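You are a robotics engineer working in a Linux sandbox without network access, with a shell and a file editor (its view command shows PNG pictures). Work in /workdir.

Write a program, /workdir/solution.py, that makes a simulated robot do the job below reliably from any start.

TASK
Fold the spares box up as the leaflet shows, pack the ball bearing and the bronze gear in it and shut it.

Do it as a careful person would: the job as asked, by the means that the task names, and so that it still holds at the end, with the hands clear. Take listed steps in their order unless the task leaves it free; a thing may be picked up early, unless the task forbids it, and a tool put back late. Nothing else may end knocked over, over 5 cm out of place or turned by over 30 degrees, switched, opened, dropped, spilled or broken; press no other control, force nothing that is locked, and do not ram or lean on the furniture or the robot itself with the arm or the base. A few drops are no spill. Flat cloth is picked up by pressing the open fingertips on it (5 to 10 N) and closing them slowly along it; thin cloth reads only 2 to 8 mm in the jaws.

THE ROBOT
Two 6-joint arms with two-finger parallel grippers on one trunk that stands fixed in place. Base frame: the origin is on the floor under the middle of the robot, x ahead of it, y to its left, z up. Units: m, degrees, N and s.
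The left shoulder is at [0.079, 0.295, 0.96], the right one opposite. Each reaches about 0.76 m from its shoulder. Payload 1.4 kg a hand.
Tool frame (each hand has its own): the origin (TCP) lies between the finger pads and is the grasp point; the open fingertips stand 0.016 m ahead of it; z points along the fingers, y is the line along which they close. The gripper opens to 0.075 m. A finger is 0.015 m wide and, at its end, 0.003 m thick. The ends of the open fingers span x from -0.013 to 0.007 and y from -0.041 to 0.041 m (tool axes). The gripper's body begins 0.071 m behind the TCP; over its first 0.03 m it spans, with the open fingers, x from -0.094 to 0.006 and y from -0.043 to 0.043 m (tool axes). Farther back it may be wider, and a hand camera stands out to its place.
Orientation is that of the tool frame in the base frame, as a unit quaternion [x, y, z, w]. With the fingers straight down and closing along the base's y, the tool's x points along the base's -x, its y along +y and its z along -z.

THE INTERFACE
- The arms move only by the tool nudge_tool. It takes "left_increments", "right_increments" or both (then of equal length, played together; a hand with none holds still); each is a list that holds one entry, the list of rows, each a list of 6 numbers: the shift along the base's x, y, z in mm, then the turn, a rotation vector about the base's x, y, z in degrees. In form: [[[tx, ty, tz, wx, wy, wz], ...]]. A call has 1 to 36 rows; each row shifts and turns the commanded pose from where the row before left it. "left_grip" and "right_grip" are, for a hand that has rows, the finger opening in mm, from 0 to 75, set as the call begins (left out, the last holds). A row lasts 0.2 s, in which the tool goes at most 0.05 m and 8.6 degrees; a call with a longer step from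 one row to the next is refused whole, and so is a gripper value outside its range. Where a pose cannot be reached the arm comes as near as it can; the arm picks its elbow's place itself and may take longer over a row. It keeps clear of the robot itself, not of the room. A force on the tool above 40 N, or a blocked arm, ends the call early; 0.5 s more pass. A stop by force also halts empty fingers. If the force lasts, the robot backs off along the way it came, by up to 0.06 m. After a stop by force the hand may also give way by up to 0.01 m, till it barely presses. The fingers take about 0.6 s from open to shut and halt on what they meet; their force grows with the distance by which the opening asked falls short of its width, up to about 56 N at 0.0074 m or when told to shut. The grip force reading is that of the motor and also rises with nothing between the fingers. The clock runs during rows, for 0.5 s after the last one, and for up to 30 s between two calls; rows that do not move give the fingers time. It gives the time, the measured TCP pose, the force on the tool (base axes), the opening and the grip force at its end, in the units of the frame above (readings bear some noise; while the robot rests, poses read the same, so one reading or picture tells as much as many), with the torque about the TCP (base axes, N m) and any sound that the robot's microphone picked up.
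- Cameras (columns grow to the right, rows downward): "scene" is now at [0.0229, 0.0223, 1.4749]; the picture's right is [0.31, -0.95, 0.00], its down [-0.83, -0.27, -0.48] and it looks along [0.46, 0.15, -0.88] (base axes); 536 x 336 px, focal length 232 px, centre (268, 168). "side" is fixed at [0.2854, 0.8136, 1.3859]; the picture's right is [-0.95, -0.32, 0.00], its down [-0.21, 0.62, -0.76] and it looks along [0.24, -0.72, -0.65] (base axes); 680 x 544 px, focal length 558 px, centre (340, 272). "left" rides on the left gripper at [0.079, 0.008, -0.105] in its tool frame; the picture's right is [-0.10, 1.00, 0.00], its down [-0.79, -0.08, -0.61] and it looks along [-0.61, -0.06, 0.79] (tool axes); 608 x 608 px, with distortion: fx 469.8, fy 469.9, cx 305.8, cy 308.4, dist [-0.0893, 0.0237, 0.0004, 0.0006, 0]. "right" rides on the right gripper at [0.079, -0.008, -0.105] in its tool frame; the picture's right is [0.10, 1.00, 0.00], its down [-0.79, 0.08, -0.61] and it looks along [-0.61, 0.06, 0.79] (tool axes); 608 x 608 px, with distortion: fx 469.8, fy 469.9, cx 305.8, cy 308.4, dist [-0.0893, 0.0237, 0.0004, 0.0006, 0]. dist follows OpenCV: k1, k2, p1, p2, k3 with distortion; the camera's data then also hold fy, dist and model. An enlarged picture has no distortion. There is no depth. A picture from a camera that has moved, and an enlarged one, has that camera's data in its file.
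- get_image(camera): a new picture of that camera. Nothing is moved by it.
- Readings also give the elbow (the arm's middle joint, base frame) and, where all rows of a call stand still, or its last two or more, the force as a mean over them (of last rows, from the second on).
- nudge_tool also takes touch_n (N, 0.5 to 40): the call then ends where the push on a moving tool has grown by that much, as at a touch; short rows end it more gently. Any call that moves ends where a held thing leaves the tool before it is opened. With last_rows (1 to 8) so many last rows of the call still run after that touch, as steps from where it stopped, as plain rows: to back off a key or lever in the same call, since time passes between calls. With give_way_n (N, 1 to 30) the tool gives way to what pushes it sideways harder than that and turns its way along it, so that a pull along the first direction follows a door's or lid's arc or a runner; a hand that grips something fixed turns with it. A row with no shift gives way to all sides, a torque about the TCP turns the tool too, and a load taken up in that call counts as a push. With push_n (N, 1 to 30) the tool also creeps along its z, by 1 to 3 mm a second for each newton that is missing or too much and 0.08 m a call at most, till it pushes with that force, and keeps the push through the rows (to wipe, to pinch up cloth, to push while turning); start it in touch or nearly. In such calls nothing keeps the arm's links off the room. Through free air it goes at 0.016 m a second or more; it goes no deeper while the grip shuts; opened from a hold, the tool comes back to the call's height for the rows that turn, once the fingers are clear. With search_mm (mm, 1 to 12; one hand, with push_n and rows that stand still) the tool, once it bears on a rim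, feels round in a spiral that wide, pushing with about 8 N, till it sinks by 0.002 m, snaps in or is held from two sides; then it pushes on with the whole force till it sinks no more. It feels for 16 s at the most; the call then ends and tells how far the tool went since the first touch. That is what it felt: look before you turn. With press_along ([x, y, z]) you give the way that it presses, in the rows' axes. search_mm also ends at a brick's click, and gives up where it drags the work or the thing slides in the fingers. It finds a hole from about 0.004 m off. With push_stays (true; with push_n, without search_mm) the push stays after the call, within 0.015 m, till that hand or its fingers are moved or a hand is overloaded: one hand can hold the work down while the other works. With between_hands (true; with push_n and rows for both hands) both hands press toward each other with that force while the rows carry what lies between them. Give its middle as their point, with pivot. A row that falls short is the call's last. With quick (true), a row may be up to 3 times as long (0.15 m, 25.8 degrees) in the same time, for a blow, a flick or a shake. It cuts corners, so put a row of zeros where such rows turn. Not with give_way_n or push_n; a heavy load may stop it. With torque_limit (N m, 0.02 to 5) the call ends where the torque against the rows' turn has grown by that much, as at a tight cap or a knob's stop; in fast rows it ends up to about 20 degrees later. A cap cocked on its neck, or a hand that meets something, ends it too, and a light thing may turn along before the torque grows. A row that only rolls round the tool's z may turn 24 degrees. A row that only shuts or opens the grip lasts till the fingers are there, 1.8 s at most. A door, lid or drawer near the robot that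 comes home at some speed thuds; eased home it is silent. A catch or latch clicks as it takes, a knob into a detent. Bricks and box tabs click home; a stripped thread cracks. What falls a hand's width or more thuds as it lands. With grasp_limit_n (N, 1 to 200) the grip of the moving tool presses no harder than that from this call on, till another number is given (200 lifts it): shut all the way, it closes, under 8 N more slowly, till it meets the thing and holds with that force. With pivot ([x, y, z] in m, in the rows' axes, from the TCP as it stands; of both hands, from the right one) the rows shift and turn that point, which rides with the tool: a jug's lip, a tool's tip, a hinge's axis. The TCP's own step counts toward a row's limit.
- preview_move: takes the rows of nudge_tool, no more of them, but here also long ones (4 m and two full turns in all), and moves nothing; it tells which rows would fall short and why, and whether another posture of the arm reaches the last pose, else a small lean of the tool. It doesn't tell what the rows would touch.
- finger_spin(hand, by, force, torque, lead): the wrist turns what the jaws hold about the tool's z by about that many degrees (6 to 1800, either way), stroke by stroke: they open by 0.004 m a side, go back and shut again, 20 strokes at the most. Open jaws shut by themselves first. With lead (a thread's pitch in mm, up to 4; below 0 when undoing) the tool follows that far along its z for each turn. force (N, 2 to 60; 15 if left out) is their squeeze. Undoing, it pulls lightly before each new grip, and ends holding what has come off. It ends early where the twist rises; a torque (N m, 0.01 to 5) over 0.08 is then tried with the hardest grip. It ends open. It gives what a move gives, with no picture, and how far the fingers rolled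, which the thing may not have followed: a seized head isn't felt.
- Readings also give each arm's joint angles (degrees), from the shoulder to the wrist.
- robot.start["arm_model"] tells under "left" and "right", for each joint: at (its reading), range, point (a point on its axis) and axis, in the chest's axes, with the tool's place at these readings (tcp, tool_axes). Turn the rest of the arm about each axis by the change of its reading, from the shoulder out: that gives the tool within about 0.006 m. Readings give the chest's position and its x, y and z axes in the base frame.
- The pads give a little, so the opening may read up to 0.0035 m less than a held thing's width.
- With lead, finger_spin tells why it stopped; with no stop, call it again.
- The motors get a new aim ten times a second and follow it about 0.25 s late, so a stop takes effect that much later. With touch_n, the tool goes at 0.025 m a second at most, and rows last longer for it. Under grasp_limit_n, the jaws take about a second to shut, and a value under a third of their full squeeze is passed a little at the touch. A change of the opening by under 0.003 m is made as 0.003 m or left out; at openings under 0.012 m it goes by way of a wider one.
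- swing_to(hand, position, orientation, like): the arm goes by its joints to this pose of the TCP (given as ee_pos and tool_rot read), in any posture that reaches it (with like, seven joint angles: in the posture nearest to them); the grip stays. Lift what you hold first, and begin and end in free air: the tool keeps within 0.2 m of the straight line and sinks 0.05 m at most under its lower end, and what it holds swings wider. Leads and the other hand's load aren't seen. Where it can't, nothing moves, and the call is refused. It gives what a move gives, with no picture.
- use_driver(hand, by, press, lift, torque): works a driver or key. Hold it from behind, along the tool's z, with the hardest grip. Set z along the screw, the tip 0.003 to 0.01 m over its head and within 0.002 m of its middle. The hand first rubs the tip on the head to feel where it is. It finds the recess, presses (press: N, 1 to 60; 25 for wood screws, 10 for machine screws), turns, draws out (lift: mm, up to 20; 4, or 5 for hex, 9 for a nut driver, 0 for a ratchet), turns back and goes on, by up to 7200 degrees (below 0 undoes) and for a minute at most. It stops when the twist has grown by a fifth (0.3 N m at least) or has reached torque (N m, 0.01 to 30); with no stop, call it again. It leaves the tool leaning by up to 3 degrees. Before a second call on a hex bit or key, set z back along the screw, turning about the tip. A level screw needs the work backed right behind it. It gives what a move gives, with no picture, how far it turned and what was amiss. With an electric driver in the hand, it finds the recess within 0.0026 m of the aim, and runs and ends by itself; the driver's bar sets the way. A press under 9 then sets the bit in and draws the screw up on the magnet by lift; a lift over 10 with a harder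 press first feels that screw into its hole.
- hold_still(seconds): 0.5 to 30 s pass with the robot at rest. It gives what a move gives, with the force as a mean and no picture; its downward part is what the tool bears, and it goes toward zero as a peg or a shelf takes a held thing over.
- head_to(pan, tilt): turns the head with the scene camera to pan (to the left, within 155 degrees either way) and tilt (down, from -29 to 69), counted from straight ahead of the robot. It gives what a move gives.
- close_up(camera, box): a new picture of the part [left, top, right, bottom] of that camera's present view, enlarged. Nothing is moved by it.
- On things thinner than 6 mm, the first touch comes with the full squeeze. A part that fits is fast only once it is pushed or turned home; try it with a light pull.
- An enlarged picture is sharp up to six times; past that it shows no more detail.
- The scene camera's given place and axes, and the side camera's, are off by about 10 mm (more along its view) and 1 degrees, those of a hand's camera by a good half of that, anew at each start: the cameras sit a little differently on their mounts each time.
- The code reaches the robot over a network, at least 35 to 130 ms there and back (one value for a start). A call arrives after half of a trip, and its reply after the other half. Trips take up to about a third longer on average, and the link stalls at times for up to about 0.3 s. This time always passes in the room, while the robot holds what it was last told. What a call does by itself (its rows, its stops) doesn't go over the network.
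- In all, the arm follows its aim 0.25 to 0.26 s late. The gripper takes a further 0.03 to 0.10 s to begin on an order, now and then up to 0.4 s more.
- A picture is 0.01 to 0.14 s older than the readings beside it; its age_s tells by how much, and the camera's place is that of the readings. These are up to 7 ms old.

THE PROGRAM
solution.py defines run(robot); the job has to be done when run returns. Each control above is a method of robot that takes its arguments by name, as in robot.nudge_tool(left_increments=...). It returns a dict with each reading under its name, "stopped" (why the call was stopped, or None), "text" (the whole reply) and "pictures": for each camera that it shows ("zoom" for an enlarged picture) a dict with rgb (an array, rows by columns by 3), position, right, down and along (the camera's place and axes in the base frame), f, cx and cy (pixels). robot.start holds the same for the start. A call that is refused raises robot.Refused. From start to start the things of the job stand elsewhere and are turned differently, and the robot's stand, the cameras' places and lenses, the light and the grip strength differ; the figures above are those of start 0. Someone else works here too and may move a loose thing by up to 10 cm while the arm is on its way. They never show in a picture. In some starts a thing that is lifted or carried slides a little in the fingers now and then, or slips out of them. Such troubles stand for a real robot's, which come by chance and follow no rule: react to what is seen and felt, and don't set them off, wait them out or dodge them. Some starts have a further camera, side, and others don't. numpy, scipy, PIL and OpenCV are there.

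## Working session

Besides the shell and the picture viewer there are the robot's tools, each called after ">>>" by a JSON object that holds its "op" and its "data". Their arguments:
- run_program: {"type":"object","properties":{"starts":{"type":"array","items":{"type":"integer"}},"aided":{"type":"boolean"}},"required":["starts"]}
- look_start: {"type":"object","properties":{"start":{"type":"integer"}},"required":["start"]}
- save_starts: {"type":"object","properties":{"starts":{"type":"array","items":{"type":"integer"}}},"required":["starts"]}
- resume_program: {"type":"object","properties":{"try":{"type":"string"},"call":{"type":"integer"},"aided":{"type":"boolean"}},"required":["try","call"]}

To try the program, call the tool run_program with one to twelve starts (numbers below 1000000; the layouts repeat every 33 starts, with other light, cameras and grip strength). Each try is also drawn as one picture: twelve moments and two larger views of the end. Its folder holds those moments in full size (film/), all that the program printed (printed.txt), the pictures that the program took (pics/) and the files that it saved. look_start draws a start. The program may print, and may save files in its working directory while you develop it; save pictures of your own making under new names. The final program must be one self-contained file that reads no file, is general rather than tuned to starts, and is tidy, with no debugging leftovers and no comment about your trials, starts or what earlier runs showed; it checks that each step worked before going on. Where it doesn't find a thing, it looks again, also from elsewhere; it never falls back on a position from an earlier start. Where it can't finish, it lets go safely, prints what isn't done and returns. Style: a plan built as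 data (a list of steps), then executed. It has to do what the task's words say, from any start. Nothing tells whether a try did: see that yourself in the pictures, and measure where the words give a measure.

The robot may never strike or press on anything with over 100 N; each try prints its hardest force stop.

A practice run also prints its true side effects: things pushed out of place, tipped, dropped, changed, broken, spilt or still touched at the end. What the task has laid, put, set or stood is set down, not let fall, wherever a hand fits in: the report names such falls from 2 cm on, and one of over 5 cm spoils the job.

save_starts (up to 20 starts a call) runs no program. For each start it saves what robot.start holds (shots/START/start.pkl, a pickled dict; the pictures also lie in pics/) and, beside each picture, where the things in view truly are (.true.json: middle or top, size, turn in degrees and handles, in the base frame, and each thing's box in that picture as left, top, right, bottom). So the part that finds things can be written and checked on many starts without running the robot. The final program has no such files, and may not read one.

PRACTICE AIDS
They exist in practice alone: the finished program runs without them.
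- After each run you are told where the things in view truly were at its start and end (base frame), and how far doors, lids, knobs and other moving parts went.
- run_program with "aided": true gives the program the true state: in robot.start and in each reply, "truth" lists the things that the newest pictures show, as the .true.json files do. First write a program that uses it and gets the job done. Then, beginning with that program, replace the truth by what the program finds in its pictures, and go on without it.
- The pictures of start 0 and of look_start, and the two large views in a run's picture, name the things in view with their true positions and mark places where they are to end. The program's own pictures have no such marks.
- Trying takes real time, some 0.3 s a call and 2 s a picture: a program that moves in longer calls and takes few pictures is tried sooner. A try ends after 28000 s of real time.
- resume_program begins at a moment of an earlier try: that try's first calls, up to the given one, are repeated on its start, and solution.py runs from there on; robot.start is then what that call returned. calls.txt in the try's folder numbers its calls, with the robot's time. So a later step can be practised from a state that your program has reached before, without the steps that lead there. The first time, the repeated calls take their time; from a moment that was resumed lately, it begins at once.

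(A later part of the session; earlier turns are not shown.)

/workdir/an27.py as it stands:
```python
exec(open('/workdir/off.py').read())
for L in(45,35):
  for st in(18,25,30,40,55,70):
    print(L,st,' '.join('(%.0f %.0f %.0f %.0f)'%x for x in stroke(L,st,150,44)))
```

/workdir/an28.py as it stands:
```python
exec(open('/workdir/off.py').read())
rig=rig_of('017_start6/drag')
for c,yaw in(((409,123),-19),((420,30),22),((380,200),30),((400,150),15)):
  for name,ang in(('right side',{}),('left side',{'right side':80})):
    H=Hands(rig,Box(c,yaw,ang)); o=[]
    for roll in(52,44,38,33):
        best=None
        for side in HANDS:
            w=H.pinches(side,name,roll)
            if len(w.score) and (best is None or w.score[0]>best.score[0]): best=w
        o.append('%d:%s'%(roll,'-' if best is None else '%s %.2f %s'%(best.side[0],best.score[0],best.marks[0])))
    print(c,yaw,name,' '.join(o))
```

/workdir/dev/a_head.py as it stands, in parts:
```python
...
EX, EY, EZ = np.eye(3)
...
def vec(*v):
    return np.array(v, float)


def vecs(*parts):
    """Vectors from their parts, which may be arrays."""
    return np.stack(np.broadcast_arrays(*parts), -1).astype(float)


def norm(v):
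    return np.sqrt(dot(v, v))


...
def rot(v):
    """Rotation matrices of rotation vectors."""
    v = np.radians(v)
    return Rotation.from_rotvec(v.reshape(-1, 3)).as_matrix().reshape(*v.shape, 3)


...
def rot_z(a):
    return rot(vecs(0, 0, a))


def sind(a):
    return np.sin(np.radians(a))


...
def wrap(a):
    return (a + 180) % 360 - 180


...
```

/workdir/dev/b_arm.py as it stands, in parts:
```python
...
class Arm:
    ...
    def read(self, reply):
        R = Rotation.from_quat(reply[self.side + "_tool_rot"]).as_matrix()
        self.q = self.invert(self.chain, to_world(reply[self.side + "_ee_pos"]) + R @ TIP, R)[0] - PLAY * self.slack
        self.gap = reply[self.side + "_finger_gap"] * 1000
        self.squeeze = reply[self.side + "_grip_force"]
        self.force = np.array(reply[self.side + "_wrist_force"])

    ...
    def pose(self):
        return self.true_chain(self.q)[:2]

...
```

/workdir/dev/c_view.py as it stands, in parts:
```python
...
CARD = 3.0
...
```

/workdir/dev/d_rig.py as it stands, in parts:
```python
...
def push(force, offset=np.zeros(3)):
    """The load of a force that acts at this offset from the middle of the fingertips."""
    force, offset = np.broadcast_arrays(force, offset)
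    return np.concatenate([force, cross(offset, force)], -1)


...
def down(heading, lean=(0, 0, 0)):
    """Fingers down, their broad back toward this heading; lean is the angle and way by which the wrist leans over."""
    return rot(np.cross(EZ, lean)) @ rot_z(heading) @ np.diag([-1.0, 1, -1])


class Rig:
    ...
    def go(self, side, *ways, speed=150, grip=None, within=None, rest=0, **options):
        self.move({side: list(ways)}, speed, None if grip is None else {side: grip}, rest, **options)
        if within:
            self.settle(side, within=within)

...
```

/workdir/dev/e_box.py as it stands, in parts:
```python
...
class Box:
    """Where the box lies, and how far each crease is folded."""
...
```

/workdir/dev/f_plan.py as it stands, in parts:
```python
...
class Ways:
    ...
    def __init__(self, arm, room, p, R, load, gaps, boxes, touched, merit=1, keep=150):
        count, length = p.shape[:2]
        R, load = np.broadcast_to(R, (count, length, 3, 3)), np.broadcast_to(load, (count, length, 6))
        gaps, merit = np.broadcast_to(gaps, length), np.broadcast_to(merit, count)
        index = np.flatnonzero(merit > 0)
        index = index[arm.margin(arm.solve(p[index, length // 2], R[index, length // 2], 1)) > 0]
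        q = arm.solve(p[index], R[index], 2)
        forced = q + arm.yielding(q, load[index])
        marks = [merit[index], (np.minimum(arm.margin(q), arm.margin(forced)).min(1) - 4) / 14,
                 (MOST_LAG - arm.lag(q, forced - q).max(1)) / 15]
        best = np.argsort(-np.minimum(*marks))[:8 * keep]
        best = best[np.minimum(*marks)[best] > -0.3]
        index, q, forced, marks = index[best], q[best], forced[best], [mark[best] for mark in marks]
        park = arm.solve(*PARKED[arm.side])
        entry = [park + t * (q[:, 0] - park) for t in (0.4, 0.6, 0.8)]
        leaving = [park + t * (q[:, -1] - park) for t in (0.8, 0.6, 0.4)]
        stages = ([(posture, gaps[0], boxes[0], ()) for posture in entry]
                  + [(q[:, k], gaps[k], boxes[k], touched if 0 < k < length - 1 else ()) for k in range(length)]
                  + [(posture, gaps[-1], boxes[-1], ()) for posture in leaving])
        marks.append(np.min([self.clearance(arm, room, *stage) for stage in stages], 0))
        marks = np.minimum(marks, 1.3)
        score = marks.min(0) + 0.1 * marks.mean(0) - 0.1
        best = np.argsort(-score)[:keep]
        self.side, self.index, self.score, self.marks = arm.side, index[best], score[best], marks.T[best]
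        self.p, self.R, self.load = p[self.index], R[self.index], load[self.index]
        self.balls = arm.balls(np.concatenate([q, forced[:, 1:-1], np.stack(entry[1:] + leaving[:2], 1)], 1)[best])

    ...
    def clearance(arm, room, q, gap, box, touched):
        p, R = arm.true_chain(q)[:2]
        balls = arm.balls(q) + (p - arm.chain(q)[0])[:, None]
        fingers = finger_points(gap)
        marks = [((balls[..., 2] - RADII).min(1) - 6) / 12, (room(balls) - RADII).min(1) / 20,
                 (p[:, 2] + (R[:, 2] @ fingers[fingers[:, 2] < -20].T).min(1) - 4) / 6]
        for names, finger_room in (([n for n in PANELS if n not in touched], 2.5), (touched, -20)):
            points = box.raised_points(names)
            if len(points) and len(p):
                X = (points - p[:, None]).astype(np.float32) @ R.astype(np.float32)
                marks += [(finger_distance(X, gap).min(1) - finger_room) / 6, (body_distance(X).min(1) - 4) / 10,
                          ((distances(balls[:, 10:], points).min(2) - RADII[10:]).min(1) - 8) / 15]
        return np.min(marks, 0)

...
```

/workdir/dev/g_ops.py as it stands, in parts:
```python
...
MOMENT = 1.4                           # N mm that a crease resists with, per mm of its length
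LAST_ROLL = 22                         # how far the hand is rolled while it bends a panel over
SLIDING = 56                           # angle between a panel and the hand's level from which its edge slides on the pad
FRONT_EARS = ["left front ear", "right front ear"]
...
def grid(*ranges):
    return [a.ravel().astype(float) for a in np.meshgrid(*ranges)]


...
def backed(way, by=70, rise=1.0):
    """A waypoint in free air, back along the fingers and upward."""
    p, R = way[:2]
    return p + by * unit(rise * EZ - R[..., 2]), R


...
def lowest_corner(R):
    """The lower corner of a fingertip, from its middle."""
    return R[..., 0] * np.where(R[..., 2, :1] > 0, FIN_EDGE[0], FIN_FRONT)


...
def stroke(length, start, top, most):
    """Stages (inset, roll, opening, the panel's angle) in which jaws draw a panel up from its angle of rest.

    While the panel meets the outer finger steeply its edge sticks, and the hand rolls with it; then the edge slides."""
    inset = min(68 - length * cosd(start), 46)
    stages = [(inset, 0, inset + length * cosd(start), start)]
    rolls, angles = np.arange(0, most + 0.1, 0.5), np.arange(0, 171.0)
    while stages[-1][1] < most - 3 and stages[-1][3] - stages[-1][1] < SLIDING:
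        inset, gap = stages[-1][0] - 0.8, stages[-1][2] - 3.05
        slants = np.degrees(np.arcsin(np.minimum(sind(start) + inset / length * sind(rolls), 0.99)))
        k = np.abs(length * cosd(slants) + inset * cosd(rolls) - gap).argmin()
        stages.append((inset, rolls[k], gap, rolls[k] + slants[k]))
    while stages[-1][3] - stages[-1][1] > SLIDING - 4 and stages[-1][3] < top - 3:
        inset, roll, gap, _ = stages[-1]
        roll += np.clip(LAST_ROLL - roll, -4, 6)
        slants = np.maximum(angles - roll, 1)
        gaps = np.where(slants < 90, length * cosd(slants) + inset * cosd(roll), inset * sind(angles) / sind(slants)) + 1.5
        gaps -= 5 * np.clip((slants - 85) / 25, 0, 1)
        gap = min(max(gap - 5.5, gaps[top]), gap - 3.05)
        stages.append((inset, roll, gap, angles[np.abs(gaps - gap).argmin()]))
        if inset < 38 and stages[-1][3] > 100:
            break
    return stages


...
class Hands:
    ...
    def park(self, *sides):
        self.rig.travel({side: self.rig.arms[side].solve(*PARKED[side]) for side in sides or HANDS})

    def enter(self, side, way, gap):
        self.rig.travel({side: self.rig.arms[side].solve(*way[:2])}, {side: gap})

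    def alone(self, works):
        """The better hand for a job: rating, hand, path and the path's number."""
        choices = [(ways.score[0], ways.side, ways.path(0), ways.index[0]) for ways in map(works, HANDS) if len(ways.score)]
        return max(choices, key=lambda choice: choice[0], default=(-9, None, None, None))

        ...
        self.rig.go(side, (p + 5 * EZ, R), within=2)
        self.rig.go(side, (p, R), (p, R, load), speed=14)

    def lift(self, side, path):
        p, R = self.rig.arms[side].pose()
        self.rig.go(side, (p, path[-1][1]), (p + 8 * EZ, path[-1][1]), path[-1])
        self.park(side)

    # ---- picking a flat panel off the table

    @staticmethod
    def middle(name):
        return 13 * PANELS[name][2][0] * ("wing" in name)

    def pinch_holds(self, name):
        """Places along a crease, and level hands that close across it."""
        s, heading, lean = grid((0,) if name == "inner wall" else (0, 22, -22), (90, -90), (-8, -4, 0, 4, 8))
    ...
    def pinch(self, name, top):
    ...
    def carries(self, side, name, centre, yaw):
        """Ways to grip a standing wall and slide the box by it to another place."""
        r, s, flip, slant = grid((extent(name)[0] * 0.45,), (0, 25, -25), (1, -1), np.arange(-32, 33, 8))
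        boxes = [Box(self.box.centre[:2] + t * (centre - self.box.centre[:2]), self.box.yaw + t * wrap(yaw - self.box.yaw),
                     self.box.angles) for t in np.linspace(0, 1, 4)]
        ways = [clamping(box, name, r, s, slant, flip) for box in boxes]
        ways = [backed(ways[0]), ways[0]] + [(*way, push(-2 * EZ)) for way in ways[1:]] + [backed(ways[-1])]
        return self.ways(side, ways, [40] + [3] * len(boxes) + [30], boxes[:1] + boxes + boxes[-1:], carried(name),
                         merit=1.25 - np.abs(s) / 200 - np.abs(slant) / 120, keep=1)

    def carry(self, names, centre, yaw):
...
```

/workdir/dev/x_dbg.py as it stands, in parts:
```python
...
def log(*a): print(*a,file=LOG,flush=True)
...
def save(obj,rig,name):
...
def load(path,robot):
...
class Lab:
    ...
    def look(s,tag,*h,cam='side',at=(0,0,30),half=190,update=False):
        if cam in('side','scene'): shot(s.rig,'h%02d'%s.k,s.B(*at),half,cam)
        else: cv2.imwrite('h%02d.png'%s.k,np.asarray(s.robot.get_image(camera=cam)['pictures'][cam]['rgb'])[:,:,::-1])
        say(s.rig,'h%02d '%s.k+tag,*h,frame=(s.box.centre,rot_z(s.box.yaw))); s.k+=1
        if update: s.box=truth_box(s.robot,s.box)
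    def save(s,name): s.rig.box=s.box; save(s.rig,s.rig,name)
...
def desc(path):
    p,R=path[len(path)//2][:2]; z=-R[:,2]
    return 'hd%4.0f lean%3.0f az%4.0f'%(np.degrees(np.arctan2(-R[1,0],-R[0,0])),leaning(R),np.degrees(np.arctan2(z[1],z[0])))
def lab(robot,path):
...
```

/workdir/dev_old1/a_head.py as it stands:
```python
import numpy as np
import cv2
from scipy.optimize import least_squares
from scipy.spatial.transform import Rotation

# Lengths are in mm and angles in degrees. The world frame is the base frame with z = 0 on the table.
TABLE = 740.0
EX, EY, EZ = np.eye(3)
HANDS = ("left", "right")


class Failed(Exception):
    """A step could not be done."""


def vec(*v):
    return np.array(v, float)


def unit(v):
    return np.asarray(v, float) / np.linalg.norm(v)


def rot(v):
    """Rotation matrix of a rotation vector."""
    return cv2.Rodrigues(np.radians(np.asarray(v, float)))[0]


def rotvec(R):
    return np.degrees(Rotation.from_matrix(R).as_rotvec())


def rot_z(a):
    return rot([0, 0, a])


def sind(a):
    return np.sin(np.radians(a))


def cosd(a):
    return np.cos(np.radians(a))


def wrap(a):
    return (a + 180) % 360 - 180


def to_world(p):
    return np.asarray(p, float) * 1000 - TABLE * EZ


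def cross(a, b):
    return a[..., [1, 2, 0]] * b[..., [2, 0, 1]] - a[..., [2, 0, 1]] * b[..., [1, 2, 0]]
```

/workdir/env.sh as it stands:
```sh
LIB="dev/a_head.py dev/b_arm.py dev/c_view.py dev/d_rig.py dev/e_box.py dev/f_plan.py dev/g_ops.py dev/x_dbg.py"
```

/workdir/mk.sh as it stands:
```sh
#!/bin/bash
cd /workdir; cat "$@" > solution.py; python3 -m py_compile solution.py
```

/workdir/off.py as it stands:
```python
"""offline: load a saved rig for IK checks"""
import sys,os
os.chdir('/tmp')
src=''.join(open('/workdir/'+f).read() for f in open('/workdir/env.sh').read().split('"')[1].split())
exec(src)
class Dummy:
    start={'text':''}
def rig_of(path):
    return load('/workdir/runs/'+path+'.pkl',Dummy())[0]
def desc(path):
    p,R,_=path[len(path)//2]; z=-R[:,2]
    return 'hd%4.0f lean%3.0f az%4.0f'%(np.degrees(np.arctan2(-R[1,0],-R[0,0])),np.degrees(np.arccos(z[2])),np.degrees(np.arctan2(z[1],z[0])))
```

```bash
cd /workdir; python3 - <<'E'
s=open('dev/f_plan.py').read()
s=s.replace("np.minimum(*marks)","np.min(marks, 0)")
open('dev/f_plan.py','w').write(s)
E
python3 an28.py; cat top.py; ls shots/0 shots/0/pics; python3 - <<'E'
import json,glob
for i in range(20):
    T={}
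    for f in glob.glob('/workdir/shots/%d/pics/*.true.json'%i):
        for t in json.load(open(f))['things']: T[t['name']]=t
    o=[]
    for k,t in T.items():
        if k.startswith('spares box ') : continue
        c=t.get('centre') or t.get('top') or t.get('middle')
        o.append('%s(%d,%d%s)'%(k.replace('spares box','BOX').replace('ball ','').replace('bronze ',''),c[0]*1000,c[1]*1000,',%d'%t['yaw'] if k=='spares box' else ''))
    print(i,' '.join(o))
E
```

```text
(409, 123) -19 right side 52:l 0.47 [0.8 0.5 1.3 0.9] 44:l 0.49 [0.8 0.5 1.3 1.3] 38:l 0.49 [0.8 0.5 1.3 1.3] 33:l 0.49 [0.8 0.5 1.3 1.3]
(409, 123) -19 left side 52:- 44:l 0.04 [0.8 0.1 1.3 0.9] 38:l 0.69 [0.8 0.7 1.3 1.3] 33:l 1.10 [1.1 1.1 1.3 1.3]
(420, 30) 22 right side 52:l 0.74 [0.8 0.7 1.3 1.1] 44:l 0.74 [0.8 0.7 1.3 1.3] 38:l 0.74 [0.8 0.7 1.3 1.3] 33:l 0.74 [0.8 0.7 1.3 1.3]
(420, 30) 22 left side 52:l 0.01 [0.8 0.  1.3 1.2] 44:l 0.78 [0.8 0.9 1.3 1.3] 38:l 0.94 [0.9 1.  1.3 1.3] 33:l 1.06 [1.  1.2 1.3 1.3]
(380, 200) 30 right side 52:l 1.18 [1.2 1.3 1.3 1.2] 44:l 1.23 [1.2 1.3 1.3 1.3] 38:l 1.23 [1.2 1.3 1.3 1.3] 33:l 1.23 [1.2 1.3 1.3 1.3]
(380, 200) 30 left side 52:l 0.89 [0.9 1.1 1.3 1.1] 44:l 1.23 [1.2 1.3 1.3 1.3] 38:l 1.23 [1.2 1.3 1.3 1.3] 33:l 1.23 [1.2 1.3 1.3 1.3]
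(400, 150) 15 right side 52:l 1.05 [1.  1.1 1.3 1.2] 44:l 1.06 [1.  1.1 1.3 1.3] 38:l 1.06 [1.  1.1 1.3 1.3] 33:l 1.06 [1.  1.1 1.3 1.3]
(400, 150) 15 left side 52:l 0.18 [0.8 0.2 1.3 0.7] 44:l 0.89 [0.9 0.9 1.3 1.3] 38:l 1.11 [1.1 1.2 1.3 1.3] 33:l 1.23 [1.2 1.3 1.3 1.3]
import sys,pickle,json
exec(open('dev/a_head.py').read()); exec(open('dev/c_view.py').read())
tiles=[]
for s in range(20):
    st=pickle.load(open(f'shots/{s}/start.pkl','rb')); v=View(st['pictures']['scene'])
    xs=np.arange(850,100,-3.);ys=np.arange(750,-550,-3.)
    P=np.stack(np.broadcast_arrays(xs[:,None],ys[None,:],0.),-1)
    im=np.nan_to_num(v.sample(v.project(P))).astype(np.uint8)[:,:,::-1].copy()
    for x in(300,400,500,600,700): cv2.line(im,(0,int((850-x)/3)),(12,int((850-x)/3)),(0,255,255),1); cv2.line(im,(244,int((850-x)/3)),(256,int((850-x)/3)),(0,255,255),1)
    for y in(300,-300): cv2.circle(im,(int((750-y)/3),int((850-60)/3)),int(520/3),(0,0,255),1)
    cv2.putText(im,str(s),(15,18),0,0.6,(0,255,255),2); tiles.append(im)
cv2.imwrite('/tmp/m.png',np.vstack([np.hstack(tiles[i:i+4]) for i in range(0,20,4)]))
shots/0:
pics
start.pkl

shots/0/pics:
000_left.json
000_left.png
000_left.true.json
000_right.json
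000_right.png
000_right.true.json
000_scene.json
000_scene.png
000_scene.true.json
000_side.json
000_side.png
000_side.true.json
0 BOX(494,295,-161) bearing(482,-180) gear(612,-104)
1 BOX(375,263,155) bearing(359,-282) gear(365,-162)
2 BOX(451,113,157) bearing(448,-307) gear(318,-186) priming bung(280,605) black thumb nut(345,635) pump vane(490,652)
3 BOX(451,109,-8) bearing(644,-148) gear(438,-258) priming bung(380,705) black thumb nut(445,735) pump vane(515,710)
4 BOX(429,250,142) bearing(321,-257) gear(328,-125)
5 BOX(458,323,24) bearing(619,-11) gear(511,-240)
6 BOX(448,44,-16) bearing(580,-178) gear(361,-182)
7 BOX(427,245,-160) bearing(343,-77) gear(440,-114)
8 BOX(382,182,175) bearing(273,-281) gear(398,-205) black thumb nut(345,635) pump vane(490,652) priming bung(280,605)
9 BOX(549,197,155) bearing(542,-206) gear(522,-433) priming bung(480,505) black thumb nut(545,535) pump cover(530,650) pump vane(615,552)
10 BOX(458,123,146) bearing(378,-184) gear(503,-277)
11 BOX(534,116,24) bearing(437,-147) gear(529,-314) priming bung(380,555) black thumb nut(445,585) pump vane(590,518) pump cover(430,700)
12 BOX(425,-10,-168) bearing(323,-324) gear(415,-341) priming bung(330,555) black thumb nut(395,585) pump vane(465,602)
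13 BOX(456,54,-165) bearing(338,-226) gear(542,-250) black thumb nut(395,635) priming bung(330,605) pump vane(540,652) pump cover(380,750)
14 BOX(395,166,9) bearing(361,-149) gear(524,26)
15 BOX(374,132,33) bearing(530,-260) gear(526,-113)
16 BOX(382,90,-13) bearing(323,-349) gear(363,-254) black thumb nut(345,535) priming bung(280,505) pump vane(490,510)
17 BOX(422,168,152) bearing(294,-239) gear(396,-197)
18 BOX(500,192,144) bearing(533,-286) gear(555,-136) priming bung(380,655) black thumb nut(445,685) pump vane(590,618) pump cover(430,800)
19 BOX(454,298,12) bearing(543,30) gear(404,-36)
```

```bash
cd /workdir; python3 top.py
```

```text
(no output)
```

View /tmp/m.png

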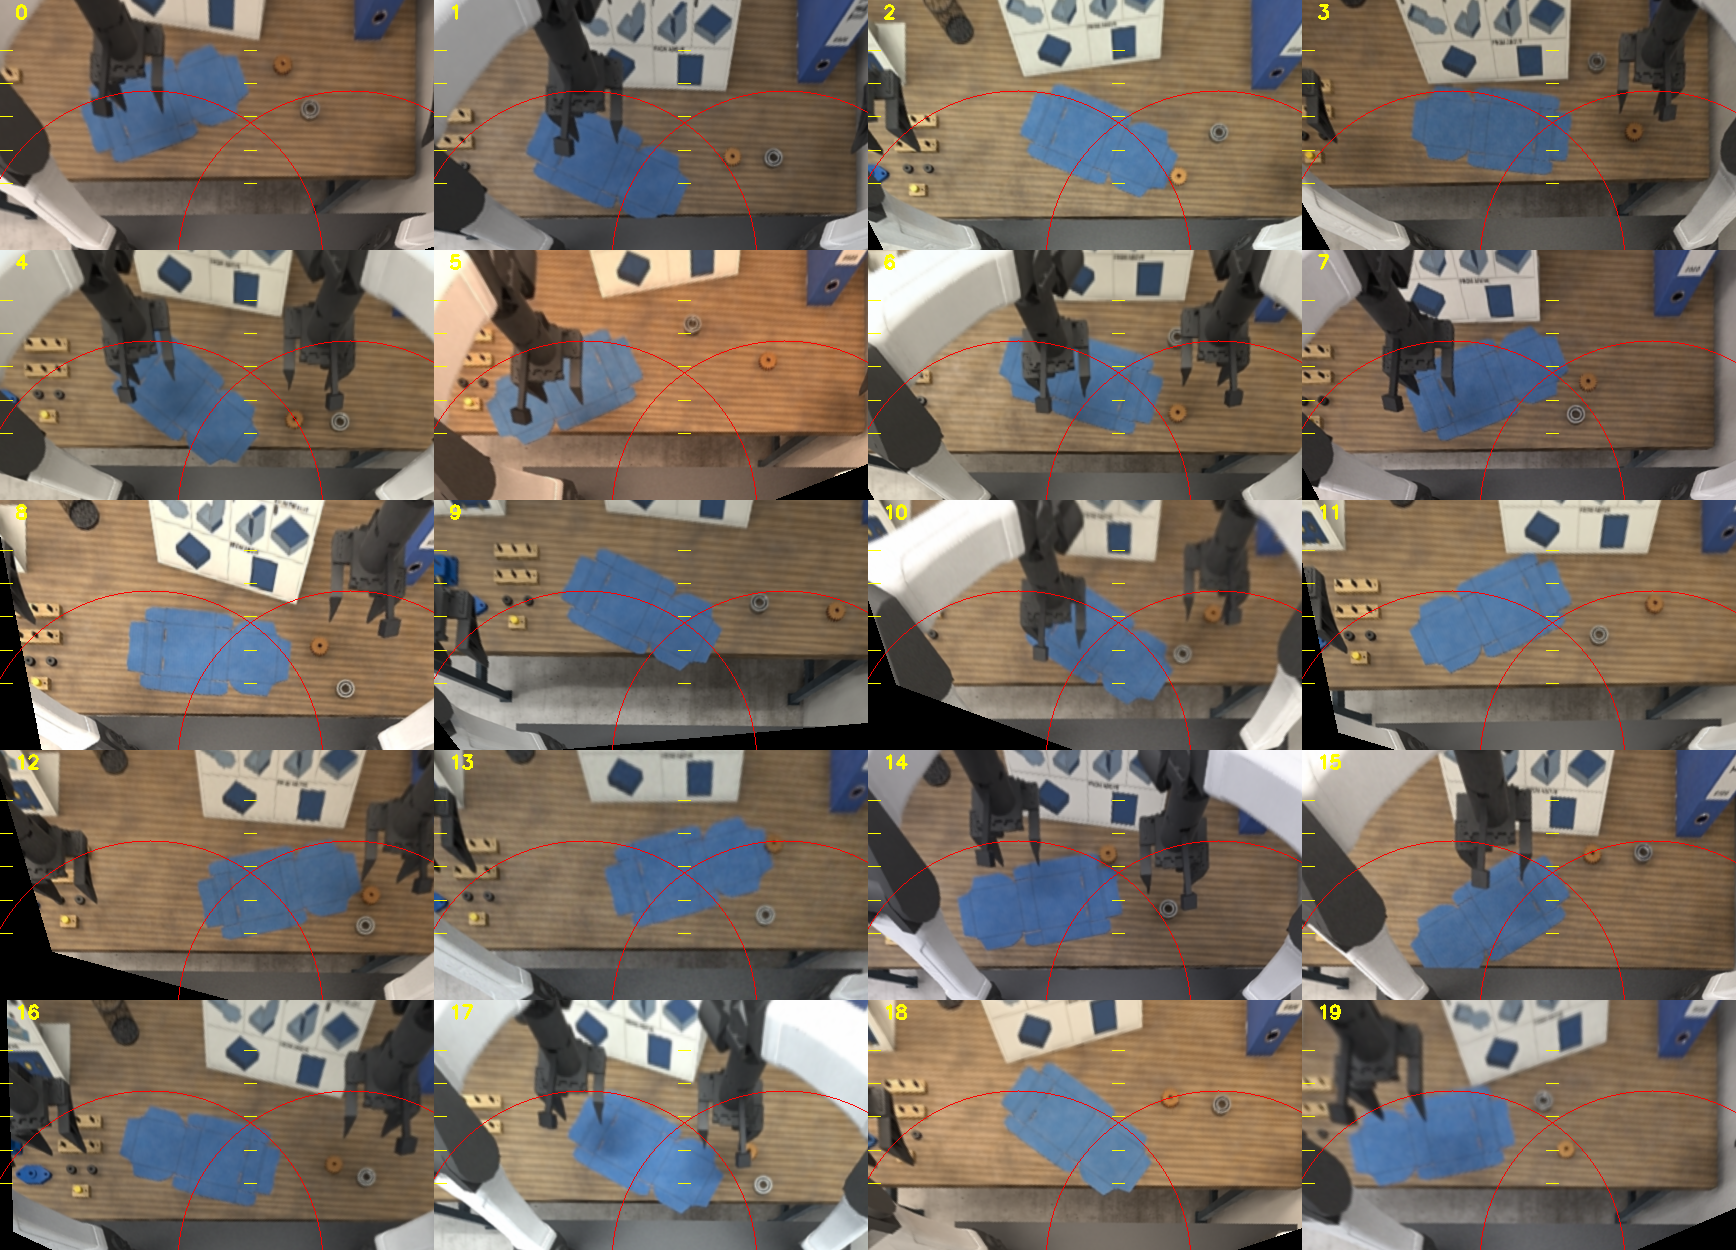

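```bash
cd /workdir; python3 - <<'E'
s=open('dev/g_ops.py').read()
a=s.index("    # ---- picking a flat panel off the table")
s=s[:a]+'''    def between(self, centre, yaw, count=4):
        """The box on its way to another place."""
        return [Box(self.box.centre[:2] + t * (centre - self.box.centre[:2]), self.box.yaw + t * wrap(yaw - self.box.yaw),
                    self.box.angles) for t in np.linspace(0, 1, count)]

    def drags(self, side, centre, yaw, spots):
        """Ways to press the open fingers on the card and slide it to another place."""
        spot, heading, lean = grid(range(len(spots)), np.arange(0, 360, 15), np.arange(-30, 31, 10))
        boxes = self.between(centre, yaw)
        level = rot_z(heading) @ rot(vecs(0, lean, 0)) @ down(0)
        places = np.c_[spots, [CARD] * len(spots)][spot.astype(int)] - lowest_corner(level)
        ways = [(box.centre + places @ rot_z(box.yaw).T, rot_z(box.yaw) @ level) for box in boxes]
        slide = 0.33 * (ways[-1][0] - ways[0][0]) / (norm(ways[-1][0] - ways[0][0]) + 15)[:, None]
        pressed = [(p, R, push(DRAG * (slide * (k > 0) - EZ), lowest_corner(R))) for k, (p, R) in enumerate(ways)]
        return self.ways(side, [backed(ways[0])] + pressed + [backed(ways[-1])], 75, boxes[:1] + boxes + boxes[-1:], (),
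                         merit=1.25 - np.abs(lean) / 80 - spot / 20, keep=1)

    def drag(self, centre, yaw, spots=((0, 0),)):
        score, side, path, _ = self.alone(lambda side: self.drags(side, vec(*centre), yaw, spots))
        log('drag', side, '%.2f' % score, desc(path))
        rig = self.rig
        self.enter(side, path[0], 75)
        rig.go(side, (path[1][0] + 5 * EZ, path[1][1]), within=2)
        rig.go(side, path[1][:2], path[1], speed=14)
        rig.go(side, *path[2:-1], speed=50)
        p, R = rig.arms[side].pose()
        rig.go(side, (p, R, push(-DRAG * EZ)), (p, R), (p + 8 * EZ, R), path[-1])
        self.park(side)

'''+s[a:]
s=s.replace("LAST_ROLL = 22 ","DRAG = 11                              # N with which the card is pressed to slide it\nLAST_ROLL = 22 ",1)
open('dev/g_ops.py','w').write(s)
E
cat > dev/h8.py <<'E'
DEBUG=1
def run(robot):
    L,H,see=lab(robot,'017_start6/drag')
    H.park(); see('start')
    try:
        H.drag((409,123),5); see('turned')
        H.drag((400,150),15); see('turned')
        H.drag((400,150),20,[(0,190)]); see('turned')
        L.save('st')
        H.pinch('right side',150); see('pinched'); L.save('rs')
        H.pinch('left side',150); see('pinched'); L.save('ls'); L.look('p')
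    except Exception as e:
        import traceback; log('FAILED',traceback.format_exc()[-600:]); L.look('f')
E
. ./env.sh; ./mk.sh $LIB dev/h8.py
```

```text
(no output)
```

>>> {"op": "resume_program", "data": {"try": "017_start6", "call": 62, "aided": true}}

```text
start 6: the program ran to its end; ended at 384 s after 257 calls; force stops 1, the hardest at 40 N; side effects: none; picture: runs/053_start6/film.png
truly, at the start (base frame, m): spares box middle [0.448, 0.044, 0.741], turned -16.0 degrees; ball bearing middle [0.58, -0.178, 0.749], turned -97.0 degrees; spares box inside top [0.449, 0.046, 0.743], turned -16.0 degrees; bronze gear middle [0.361, -0.182, 0.748], turned 30.0 degrees; spares box left side middle [0.353, 0.072, 0.741], turned to 0.0 degrees (shut 90.0, open 0.0); spares box left back ear middle [0.382, 0.167, 0.741], turned to 0.0 degrees (shut 90.0, open 0.0); spares box inner wall middle [0.406, -0.101, 0.741], turned to 0.0 degrees (shut 90.0, open 0.0); spares box left front ear middle [0.325, -0.026, 0.741], turned to -0.0 degrees (shut 90.0, open 0.0); spares box wall top middle [0.413, -0.076, 0.741], turned to -0.0 degrees (shut 90.0, open 0.0); spares box front wall middle [0.42, -0.051, 0.741], turned to -0.0 degrees (shut 90.0, open 0.0); spares box back wall middle [0.477, 0.139, 0.741], turned to -0.0 degrees (shut 90.0, open 0.0); spares box left lid wing middle [0.419, 0.257, 0.741], turned to 0.0 degrees (shut 90.0, open 0.0); spares box right front ear middle [0.515, -0.082, 0.741], turned to -0.0 degrees (shut 90.0, open 0.0); spares box lid middle [0.503, 0.229, 0.741], turned to 0.0 degrees (shut 90.0, open 0.0); spares box right side middle [0.544, 0.016, 0.741], turned to 0.0 degrees (shut 90.0, open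 0.0); spares box right back ear middle [0.571, 0.111, 0.741], turned to 0.0 degrees (shut 90.0, open 0.0)
truly, at the end (base frame, m): spares box middle [0.327, 0.145, 0.741], turned -4.0 degrees; ball bearing middle [0.58, -0.178, 0.749], turned -97.0 degrees; spares box inside top [0.327, 0.146, 0.743], turned -4.0 degrees; bronze gear middle [0.361, -0.182, 0.748], turned 30.0 degrees; spares box left side middle [0.228, 0.151, 0.742], turned to 0.2 degrees (shut 90.0, open 0.0); spares box left front ear middle [0.222, 0.049, 0.742], turned to 0.3 degrees (shut 90.0, open 0.0); spares box left back ear middle [0.234, 0.249, 0.742], turned to 0.4 degrees (shut 90.0, open 0.0); spares box front wall middle [0.321, 0.046, 0.742], turned to 0.1 degrees (shut 90.0, open 0.0); spares box back wall middle [0.333, 0.244, 0.742], turned to 0.1 degrees (shut 90.0, open 0.0); spares box wall top middle [0.319, 0.02, 0.742], turned to -0.1 degrees (shut 90.0, open 0.0); spares box right side middle [0.409, 0.14, 0.764], turned to 76.5 degrees (shut 90.0, open 0.0); spares box inner wall middle [0.318, -0.006, 0.742], turned to -0.0 degrees (shut 90.0, open 0.0); spares box left lid wing middle [0.25, 0.346, 0.742], turned to 0.2 degrees (shut 90.0, open 0.0); spares box right front ear middle [0.402, 0.038, 0.763], turned to -0.3 degrees (shut 90.0, open 0.0); spares box right back ear middle [0.415, 0.238, 0.763], turned to -0.3 degrees (shut 90.0, open 0.0); spares box lid middle [0.339, 0.338, 0.742], turned to -0.1 degrees (shut 90.0, open 0.0)
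truly, parts that move: spares box left side turns from 90 (shut) to 0 (open) degrees: 0 at the start, 0 to 0.2 on the way, 0.2 at the end; spares box left back ear turns from 90 (shut) to 0 (open) degrees: 0 at the start, 0 to 0.4 on the way, 0.4 at the end; spares box inner wall turns from 90 (shut) to 0 (open) degrees: 0 at the start, 0 to 0 on the way, -0 at the end; spares box left front ear turns from 90 (shut) to 0 (open) degrees: -0 at the start, -0 to 0.4 on the way, 0.3 at the end; spares box wall top turns from 90 (shut) to 0 (open) degrees: -0 at the start, -0.1 to -0 on the way, -0.1 at the end; spares box front wall turns from 90 (shut) to 0 (open) degrees: -0 at the start, -0 to 0.7 on the way, 0.1 at the end; spares box back wall turns from 90 (shut) to 0 (open) degrees: -0 at the start, -0.1 to 0.3 on the way, 0.1 at the end; spares box left lid wing turns from 90 (shut) to 0 (open) degrees: 0 at the start, 0 to 0.3 on the way, 0.2 at the end
```

```bash
cd /workdir; cat $(ls -d runs/* | tail -1)/log.txt | grep -v ' drawn ' | cut -c1-420
```

```text
67 107 start box [409, 123, 1] -19.0
drag left 1.28 hd  -3 lean  0 az-180
77 124 turned box [410, 123, 1] -19.0
drag left 1.28 hd   4 lean  0 az-180
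87 140 turned box [400, 144, 1] -18.0
drag left 1.28 hd   7 lean  0 az-180
98 160 turned box [365, 148, 2] -1.0
== saved st at call 98
pinch right side left 52 1.19 hd -91 lean  3 az  -1
   edge -2.7 g47.1 S2 | g44.8 S4 | 2: g44.8 S4>10 | 13: g42.2 S9>9 | 28: g41.8 S7>7 | 52: g40.3 S0>0
123 195 stroke box [363, 148, 1] -1.0 RS 14
   edge -2.8 g47.1 S0 | g45.2 S7 | 2: g45.2 S6>8 | 13: g42.2 S6>3 | 28: g38.8 S4>19 | 52: g36.9 S13>13
143 221 stroke box [364, 148, 1] -1.0 RS 34
   draw 34: want 68.0 g64.2 S4 | r5 th43/47 a29/29 S1 | r10 th52/56 a28/30 S0 | r14 th59/64 a28/29 S0 | r18 th66/71 a27/29 S0 | r22 th73/78 a26/29 S0 | r26 th79/84 a25/28 S0 | r30 th86/90 a24/28 S0 | r26 th93/91 a24/25 S0 | r22 th98/94 a24/23 S0 | r22 th105/100 a24/23 S0
180 253 stroke box [361, 147, 1] -1.0 RS 54
   draw 54: want 68.0 g69.9 S2 | r2 th59/63 a40/46 S1 | r8 th75/77 a40/46 S0 | r14 th88/88 a40/47 S0 | r20 th99/100 a40/46 S0 | r22 th107/107 a40/46 S0 | r22 th114/113 a40/43 S3 | r22 th126/113 a40/37 S3 | r22 th140/113 a40/32 S3 | r22 th150/113 a40/28 S2
211 280 stroke box [348, 147, 1] -3.0 RS 64
   ## STOPPED stopped in row 1 (left hand): the force on the tool passed its limit at 40 N (the readings are from after the stop); the commanded pose is now the measured one
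   draw 64: want 65.5 g67.6 S0 | a move was stopped: stopped in row 1 (left hand): the force on the tool passed its limit at 40 N (the readings are from after the stop); the commanded pose is now the measured one
223 293 stroke box [346, 146, 1] -3.0 RS 64
   draw 64: want 65.5 g67.6 S0 | r6 th79/78 a46/47 S0 | r12 th92/89 a46/48 S0 | r18 th103/102 a46/49 S0 | r22 th112/111 a46/48 S0 | r22 th122/118 a46/46 S2 | r22 th133/121 a46/41 S3 | r22 th147/124 a46/35 S3
253 320 stroke box [338, 146, 1] -3.0 RS 70
   draw 70: want 61.4 g63.5 S1 | r6 th85/81 a46/45 S0 | r12 th97/92 a46/46 S0 | r18 th107/104 a46/46 S0 | r22 th119/115 a46/45 S1 | r22 th130/123 a46/43 S2 | r22 th144/128 a46/39 S2 | r22 th151/130 a46/35 S2
282 347 stroke box [332, 146, 1] -3.0 RS 74
   draw 74: want 58.1 g59.7 S0 | r6 th89/86 a46/47 S0 | r12 th100/100 a46/47 S0 | r18 th114/111 a46/46 S0 | r22 th126/119 a46/43 S1 | r22 th138/127 a46/41 S2 | r22 th150/134 a46/37 S2
310 373 stroke box [327, 145, 1] -4.0 RS 76
316 379 pinched box [327, 145, 1] -4.0 RS 76
== saved rs at call 316
pinch left side left 33 -0.42 hd -93 lean  3 az 177
FAILED : list(ways)}, speed, None if grip is None else {side: grip}, rest, **options)
    ~~~~~~~~~^^^^^^^^^^^^^^^^^^^^^^^^^^^^^^^^^^^^^^^^^^^^^^^^^^^^^^^^^^^^^^^^^^^^^^^^^^^^^^^^^^^^
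  File "solution.py", line 514, in move
    self.send(commands, grips, **options)
    ~~~~~~~~~^^^^^^^^^^^^^^^^^^^^^^^^^^^^
  File "solution.py", line 481, in send
    raise Failed("a move was stopped: " + str(reply["stopped"] or short[0]))
<run_path>.Failed: a move was stopped: left hand out of reach, approached as far as the arm can: row 1 (row 1: the arm would meet the robot's body; short by 0.016 m and 1.0 degrees)

319 383.9 h05 f box [327, 145, 1] -4.0 RS 76
```

```bash
cd /workdir
python3 - <<'E'
s=open('dev/g_ops.py').read()
s=s.replace("roll += np.clip(LAST_ROLL - roll, -4, 6)","roll += np.clip(most - roll, -4, 7)")
s=s.replace("LAST_ROLL = 22                         # how far the hand is rolled while it bends a panel over\n","")
s=s.replace('''        if inset < 38 and stages[-1][3] > 100:
            break''','''        if stages[-1][3] - roll > 80 and inset * sind(roll) < 24:
            break''')
s=s.replace('''        boxes = [Box(self.box.centre[:2] + t * (centre - self.box.centre[:2]), self.box.yaw + t * wrap(yaw - self.box.yaw),
                     self.box.angles) for t in np.linspace(0, 1, 4)]
        ways = [clamping''','''        boxes = self.between(centre, yaw)
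        ways = [clamping''')
open('dev/g_ops.py','w').write(s)
E
python3 an27.py
cat > dev/h8.py <<'E'
DEBUG=1
def run(robot):
    L,H,see=lab(robot,'017_start6/drag')
    H.park(); see('start')
    try:
        H.drag((400,170),-19,[(0,50)]); see('turned')
        H.pinch('left side',140); see('pinched'); L.save('ls')
        H.carry(['left side'],(400,160),20); see('carried')
        H.pinch('right side',150); see('pinched'); L.save('rs'); L.look('p')
    except Exception as e:
        import traceback; log('FAILED',traceback.format_exc()[-600:]); L.look('f')
E
. ./env.sh; ./mk.sh $LIB dev/h8.py
```

```text
45 18 (25 0 68 18) (24 11 65 35) (24 18 62 47) (23 26 59 57) (22 32 56 66) (21 38 53 75) (20 44 50 83)
45 25 (27 0 68 25) (26 8 65 38) (26 14 62 49) (25 20 59 58) (24 26 56 66) (23 30 53 74) (22 36 50 82) (22 41 47 89)
45 30 (29 0 68 30) (28 6 65 41) (27 12 62 51) (27 17 59 59) (26 22 56 67) (25 26 53 73) (24 30 50 80) (23 34 47 87) (23 39 44 94) (22 44 41 100) (22 44 35 111) (22 44 30 118) (22 44 24 125)
45 40 (34 0 68 40) (33 4 65 48) (32 8 62 56) (31 11 59 62) (30 14 56 69) (30 18 53 75) (30 24 47 90) (30 32 42 102) (30 38 36 114) (30 44 31 124) (30 44 25 130)
45 55 (42 0 68 55) (41 2 65 60) (41 9 59 77) (41 16 54 90) (41 23 48 102) (41 30 43 113)
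45 70 (46 0 61 70) (46 7 56 86) (46 14 50 99)
35 18 (35 0 68 18) (34 8 65 34) (33 14 62 45) (32 18 59 54) (32 22 56 62) (31 26 53 70) (30 30 50 77) (29 34 47 84) (28 37 44 90) (28 41 41 97) (28 44 35 111) (28 44 30 120) (28 44 24 129)
35 25 (36 0 68 25) (35 6 65 38) (35 10 62 48) (34 14 59 56) (33 18 56 64) (32 22 53 71) (31 24 50 77) (31 28 47 83) (30 30 44 89) (30 38 38 106) (30 44 33 118) (30 44 27 127)
35 30 (38 0 68 30) (37 5 65 41) (36 9 62 50) (35 12 59 58) (34 16 56 65) (34 18 53 72) (33 21 50 78) (33 28 44 95) (33 35 39 108) (33 42 33 120) (33 44 28 130)
35 40 (41 0 68 40) (40 4 65 49) (40 6 62 56) (39 8 59 62) (38 11 56 69) (38 18 50 87) (38 25 45 100) (38 32 39 113)
35 55 (46 0 66 55) (45 2 63 62) (45 9 58 80) (45 16 52 94) (45 23 47 107)
35 70 (46 0 58 70) (46 7 52 88)
```

>>> {"op": "resume_program", "data": {"try": "017_start6", "call": 62, "aided": true}}

```text
start 6: the program ran to its end; ended at 574 s after 441 calls; force stops 1, the hardest at 40 N; side effects: none; picture: runs/054_start6/film.png
truly, at the start (base frame, m): spares box middle [0.448, 0.044, 0.741], turned -16.0 degrees; ball bearing middle [0.58, -0.178, 0.749], turned -97.0 degrees; spares box inside top [0.449, 0.046, 0.743], turned -16.0 degrees; bronze gear middle [0.361, -0.182, 0.748], turned 30.0 degrees; spares box left side middle [0.353, 0.072, 0.741], turned to 0.0 degrees (shut 90.0, open 0.0); spares box left back ear middle [0.382, 0.167, 0.741], turned to 0.0 degrees (shut 90.0, open 0.0); spares box inner wall middle [0.406, -0.101, 0.741], turned to 0.0 degrees (shut 90.0, open 0.0); spares box left front ear middle [0.325, -0.026, 0.741], turned to -0.0 degrees (shut 90.0, open 0.0); spares box wall top middle [0.413, -0.076, 0.741], turned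 to -0.0 degrees (shut 90.0, open 0.0); spares box front wall middle [0.42, -0.051, 0.741], turned to -0.0 degrees (shut 90.0, open 0.0); spares box back wall middle [0.477, 0.139, 0.741], turned to -0.0 degrees (shut 90.0, open 0.0); spares box left lid wing middle [0.419, 0.257, 0.741], turned to 0.0 degrees (shut 90.0, open 0.0); spares box right front ear middle [0.515, -0.082, 0.741], turned to -0.0 degrees (shut 90.0, open 0.0); spares box lid middle [0.503, 0.229, 0.741], turned to 0.0 degrees (shut 90.0, open 0.0); spares box right side middle [0.544, 0.016, 0.741], turned to 0.0 degrees (shut 90.0, open 0.0); spares box right back ear middle [0.571, 0.111, 0.741], turned to 0.0 degrees (shut 90.0, open 0.0)
truly, at the end (base frame, m): spares box middle [0.368, 0.142, 0.741], turned 19.0 degrees; ball bearing middle [0.58, -0.178, 0.749], turned -97.0 degrees; spares box inside top [0.368, 0.143, 0.743], turned 19.0 degrees; bronze gear middle [0.361, -0.182, 0.748], turned 30.0 degrees; spares box lid middle [0.306, 0.325, 0.742], turned to -0.2 degrees (shut 90.0, open 0.0); spares box left lid wing middle [0.221, 0.299, 0.742], turned to 0.1 degrees (shut 90.0, open 0.0); spares box lid flap middle [0.278, 0.409, 0.742], turned to 0.0 degrees (shut 90.0, open 0.0); spares box left back ear middle [0.254, 0.207, 0.761], turned to 0.3 degrees (shut 90.0, open 0.0); spares box right lid wing middle [0.39, 0.356, 0.742], turned to 0.1 degrees (shut 90.0, open 0.0); spares box back wall middle [0.337, 0.236, 0.742], turned to 0.1 degrees (shut 90.0, open 0.0); spares box right back ear middle [0.415, 0.262, 0.763], turned to -2.1 degrees (shut 90.0, open 0.0); spares box left side middle [0.285, 0.113, 0.761], turned to 59.7 degrees (shut 90.0, open 0.0); spares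 box right side middle [0.446, 0.168, 0.763], turned to 76.0 degrees (shut 90.0, open 0.0); black thumb nut middle [0.395, 0.573, 0.747], turned -90.0 degrees; priming bung middle [0.33, 0.605, 0.756], turned -90.0 degrees; pump vane middle [0.465, 0.568, 0.758], turned 0.0 degrees
truly, parts that move: spares box left side turns from 90 (shut) to 0 (open) degrees: 0 at the start, 0 to 112.4 on the way, 59.7 at the end; spares box left back ear turns from 90 (shut) to 0 (open) degrees: 0 at the start, 0 to 0.4 on the way, 0.3 at the end; spares box inner wall turns from 90 (shut) to 0 (open) degrees: 0 at the start, -0.1 to 0 on the way, -0.1 at the end; spares box left front ear turns from 90 (shut) to 0 (open) degrees: -0 at the start, -0 to -0 on the way, -0 at the end; spares box wall top turns from 90 (shut) to 0 (open) degrees: -0 at the start, -0.1 to -0 on the way, -0.1 at the end; spares box front wall turns from 90 (shut) to 0 (open) degrees: -0 at the start, -0 to 1.1 on the way, 0.4 at the end; spares box back wall turns from 90 (shut) to 0 (open) degrees: -0 at the start, -0 to 0.2 on the way, 0.1 at the end; spares box left lid wing turns from 90 (shut) to 0 (open) degrees: 0 at the start, 0 to 0.1 on the way, 0.1 at the end
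```

```bash
cd /workdir; cat $(ls -d runs/* | tail -1)/log.txt | grep -v ' drawn ' | cut -c1-420
```

```text
67 107 start box [409, 123, 1] -19.0
drag left 1.28 hd -19 lean  0 az-180
77 124 turned box [408, 154, 1] -18.0
pinch left side left 38 0.77 hd  71 lean  9 az  95
   edge -1.4 g47.5 S4 | g44.8 S6 | 2: g44.8 S6>16 | 13: g42.9 S14>14 | 28: g42.2 S9>9 | 38: g41.8 S6>6
96 152 stroke box [409, 154, 1] -18.0 LS 14
   edge -1.1 g47.1 S4 | g47.1 S4 | 2: g47.1 S4>12 | 13: g46.0 S9>9 | 28: g44.5 S3>4 | 38: g41.0 S2>2
114 175 stroke box [409, 154, 1] -18.0 LS 22
   draw 22: want 68.0 g68.8 S10 | r9 th36/36 a25/25 S0 | r16 th48/44 a24/22 S0 | r22 th57/52 a24/20 S0 | r28 th66/59 a23/19 S0 | r33 th74/64 a22/17 S0 | r38 th80/66 a21/14 S0
140 198 stroke box [412, 154, 1] -18.0 LS 33
   draw 33: want 68.0 g68.0 S6 | r5 th43/45 a29/27 S0 | r10 th52/54 a28/27 S0 | r15 th60/61 a27/27 S0 | r19 th67/68 a27/27 S0 | r23 th73/75 a26/26 S0 | r26 th79/81 a25/26 S0 | r30 th86/88 a24/25 S0 | r34 th92/94 a23/25 S0 | r38 th105/102 a23/24 S0 | r38 th112/102 a23/18 S0 | r38 th119/107 a23/15 S0
175 227 stroke box [420, 153, 1] -18.0 LS 49 FW 1
   ## STOPPED stopped in row 1 (left hand): the force on the tool passed its limit at 40 N (the readings are from after the stop); the commanded pose is now the measured one
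   draw 49: want 68.0 g69.9 S0 | a move was stopped: stopped in row 1 (left hand): the force on the tool passed its limit at 40 N (the readings are from after the stop); the commanded pose is now the measured one
186 239 stroke box [421, 152, 1] -18.0 LS 55
   draw 55: want 68.0 g69.5 S0 | r2 th60/60 a41/37 S0 | r9 th77/74 a41/38 S0 | r16 th90/86 a41/39 S0 | r23 th102/98 a41/39 S0 | r30 th113/108 a41/39 S0
215 267 stroke box [425, 152, 1] -17.0 LS 50
   draw 50: want 68.0 g69.5 S0 | r2 th56/59 a38/36 S0 | r5 th62/66 a37/37 S0 | r12 th78/79 a37/38 S0 | r19 th91/91 a37/39 S0 | r26 th103/102 a37/39 S0 | r33 th114/112 a37/39 S0
241 291 stroke box [424, 153, 2] -18.0 LS 62
   draw 62: want 67.4 g69.5 S0 | r7 th78/77 a46/43 S0 | r14 th91/89 a46/44 S0 | r21 th103/100 a46/45 S0
262 311 stroke box [423, 153, 1] -18.0 LS 61
268 317 pinched box [423, 153, 1] -18.0 LS 61
== saved ls at call 268
carry left 1.28
281 338 carried box [399, 156, 1] 19.0 LS 60
pinch right side left 52 1.07 hd -71 lean  3 az  19
   edge -2.2 g46.7 S1 | g46.4 S15 | 2: g46.0 S14>14 | 13: g43.3 S0>0
304 369 stroke box [398, 153, 1] 18.0 LS 60
   edge -6.2 g46.7 S2 | g46.4 S16 | 2: g46.4 S15>15 | 13: g46.0 S12>12 | 28: g44.8 S6>6 | 52: g42.9 S0>0
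327 398 stroke box [394, 152, 1] 18.0 RS 14 LS 60
   edge -5.8 g47.1 S4 | g47.1 S4 | 2: g47.1 S4>10 | 13: g45.2 S7>7 | 28: g44.5 S2>5 | 52: g40.3 S0>0
351 429 stroke box [390, 149, 1] 18.0 RS 30 LS 60 FW 1
   draw 30: want 68.0 g63.5 S0 | r6 th41/27 a28/18 S0 | r11 th50/34 a27/19 S2 | r16 th59/41 a26/17 S0 | r21 th66/46 a26/15 S0 | r25 th73/49 a25/12 S1 | r29 th80/53 a24/9 S2 | r33 th86/54 a23/6 S2 | r38 th93/56 a22/2 S5 | r42 th99/62 a22/2 S10 | r49 th114/70 a22/1 S10 | r52 th123/73 a22/1 S10 | r52 th131/73 a22/1 S10 | r52 th137/74 a22/2 S10
397 470 stroke box [372, 142, 2] 20.0 RS 37 LS 60 FW 1
   draw 37: want 68.0 g64.2 S2 | r4 th45/56 a31/34 S1 | r9 th54/64 a30/34 S0 | r12 th61/71 a29/34 S0 | r16 th67/78 a29/34 S1 | r19 th74/84 a28/34 S1 | r22 th79/90 a27/34 S0 | r29 th95/101 a27/33 S0 | r36 th107/110 a27/31 S0 | r43 th118/121 a27/27 S0 | r50 th129/132 a27/26 S0 | r52 th137/139 a27/26 S0
439 508 stroke box [372, 143, 1] 19.0 RS 76 LS 60 RBE -2 RFE -2
   draw 76: want 56.9 g58.5 S0 | r7 th92/89 a46/47 S0
458 528 stroke box [370, 143, 1] 19.0 RS 76 LS 60 RBE -2 RFE -2
   draw 76: want 56.9 g58.5 S0 | r7 th92/83 a46/42 S0
477 548 stroke box [369, 142, 1] 19.0 RS 76 LS 60 RBE -2 RFE -2
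   draw 76: want 56.9 g58.5 S0 | r7 th92/92 a46/50 S0
496 568 stroke box [368, 142, 1] 19.0 RS 76 LS 60 RBE -2 RFE -2
502 574 pinched box [368, 142, 1] 19.0 RS 76 LS 60 RBE -2 RFE -2?
== saved rs at call 502
503 573.6 h10 p box [368, 142, 1] 19.0 RS 76 LS 60 RBE -2 RFE -2?
```

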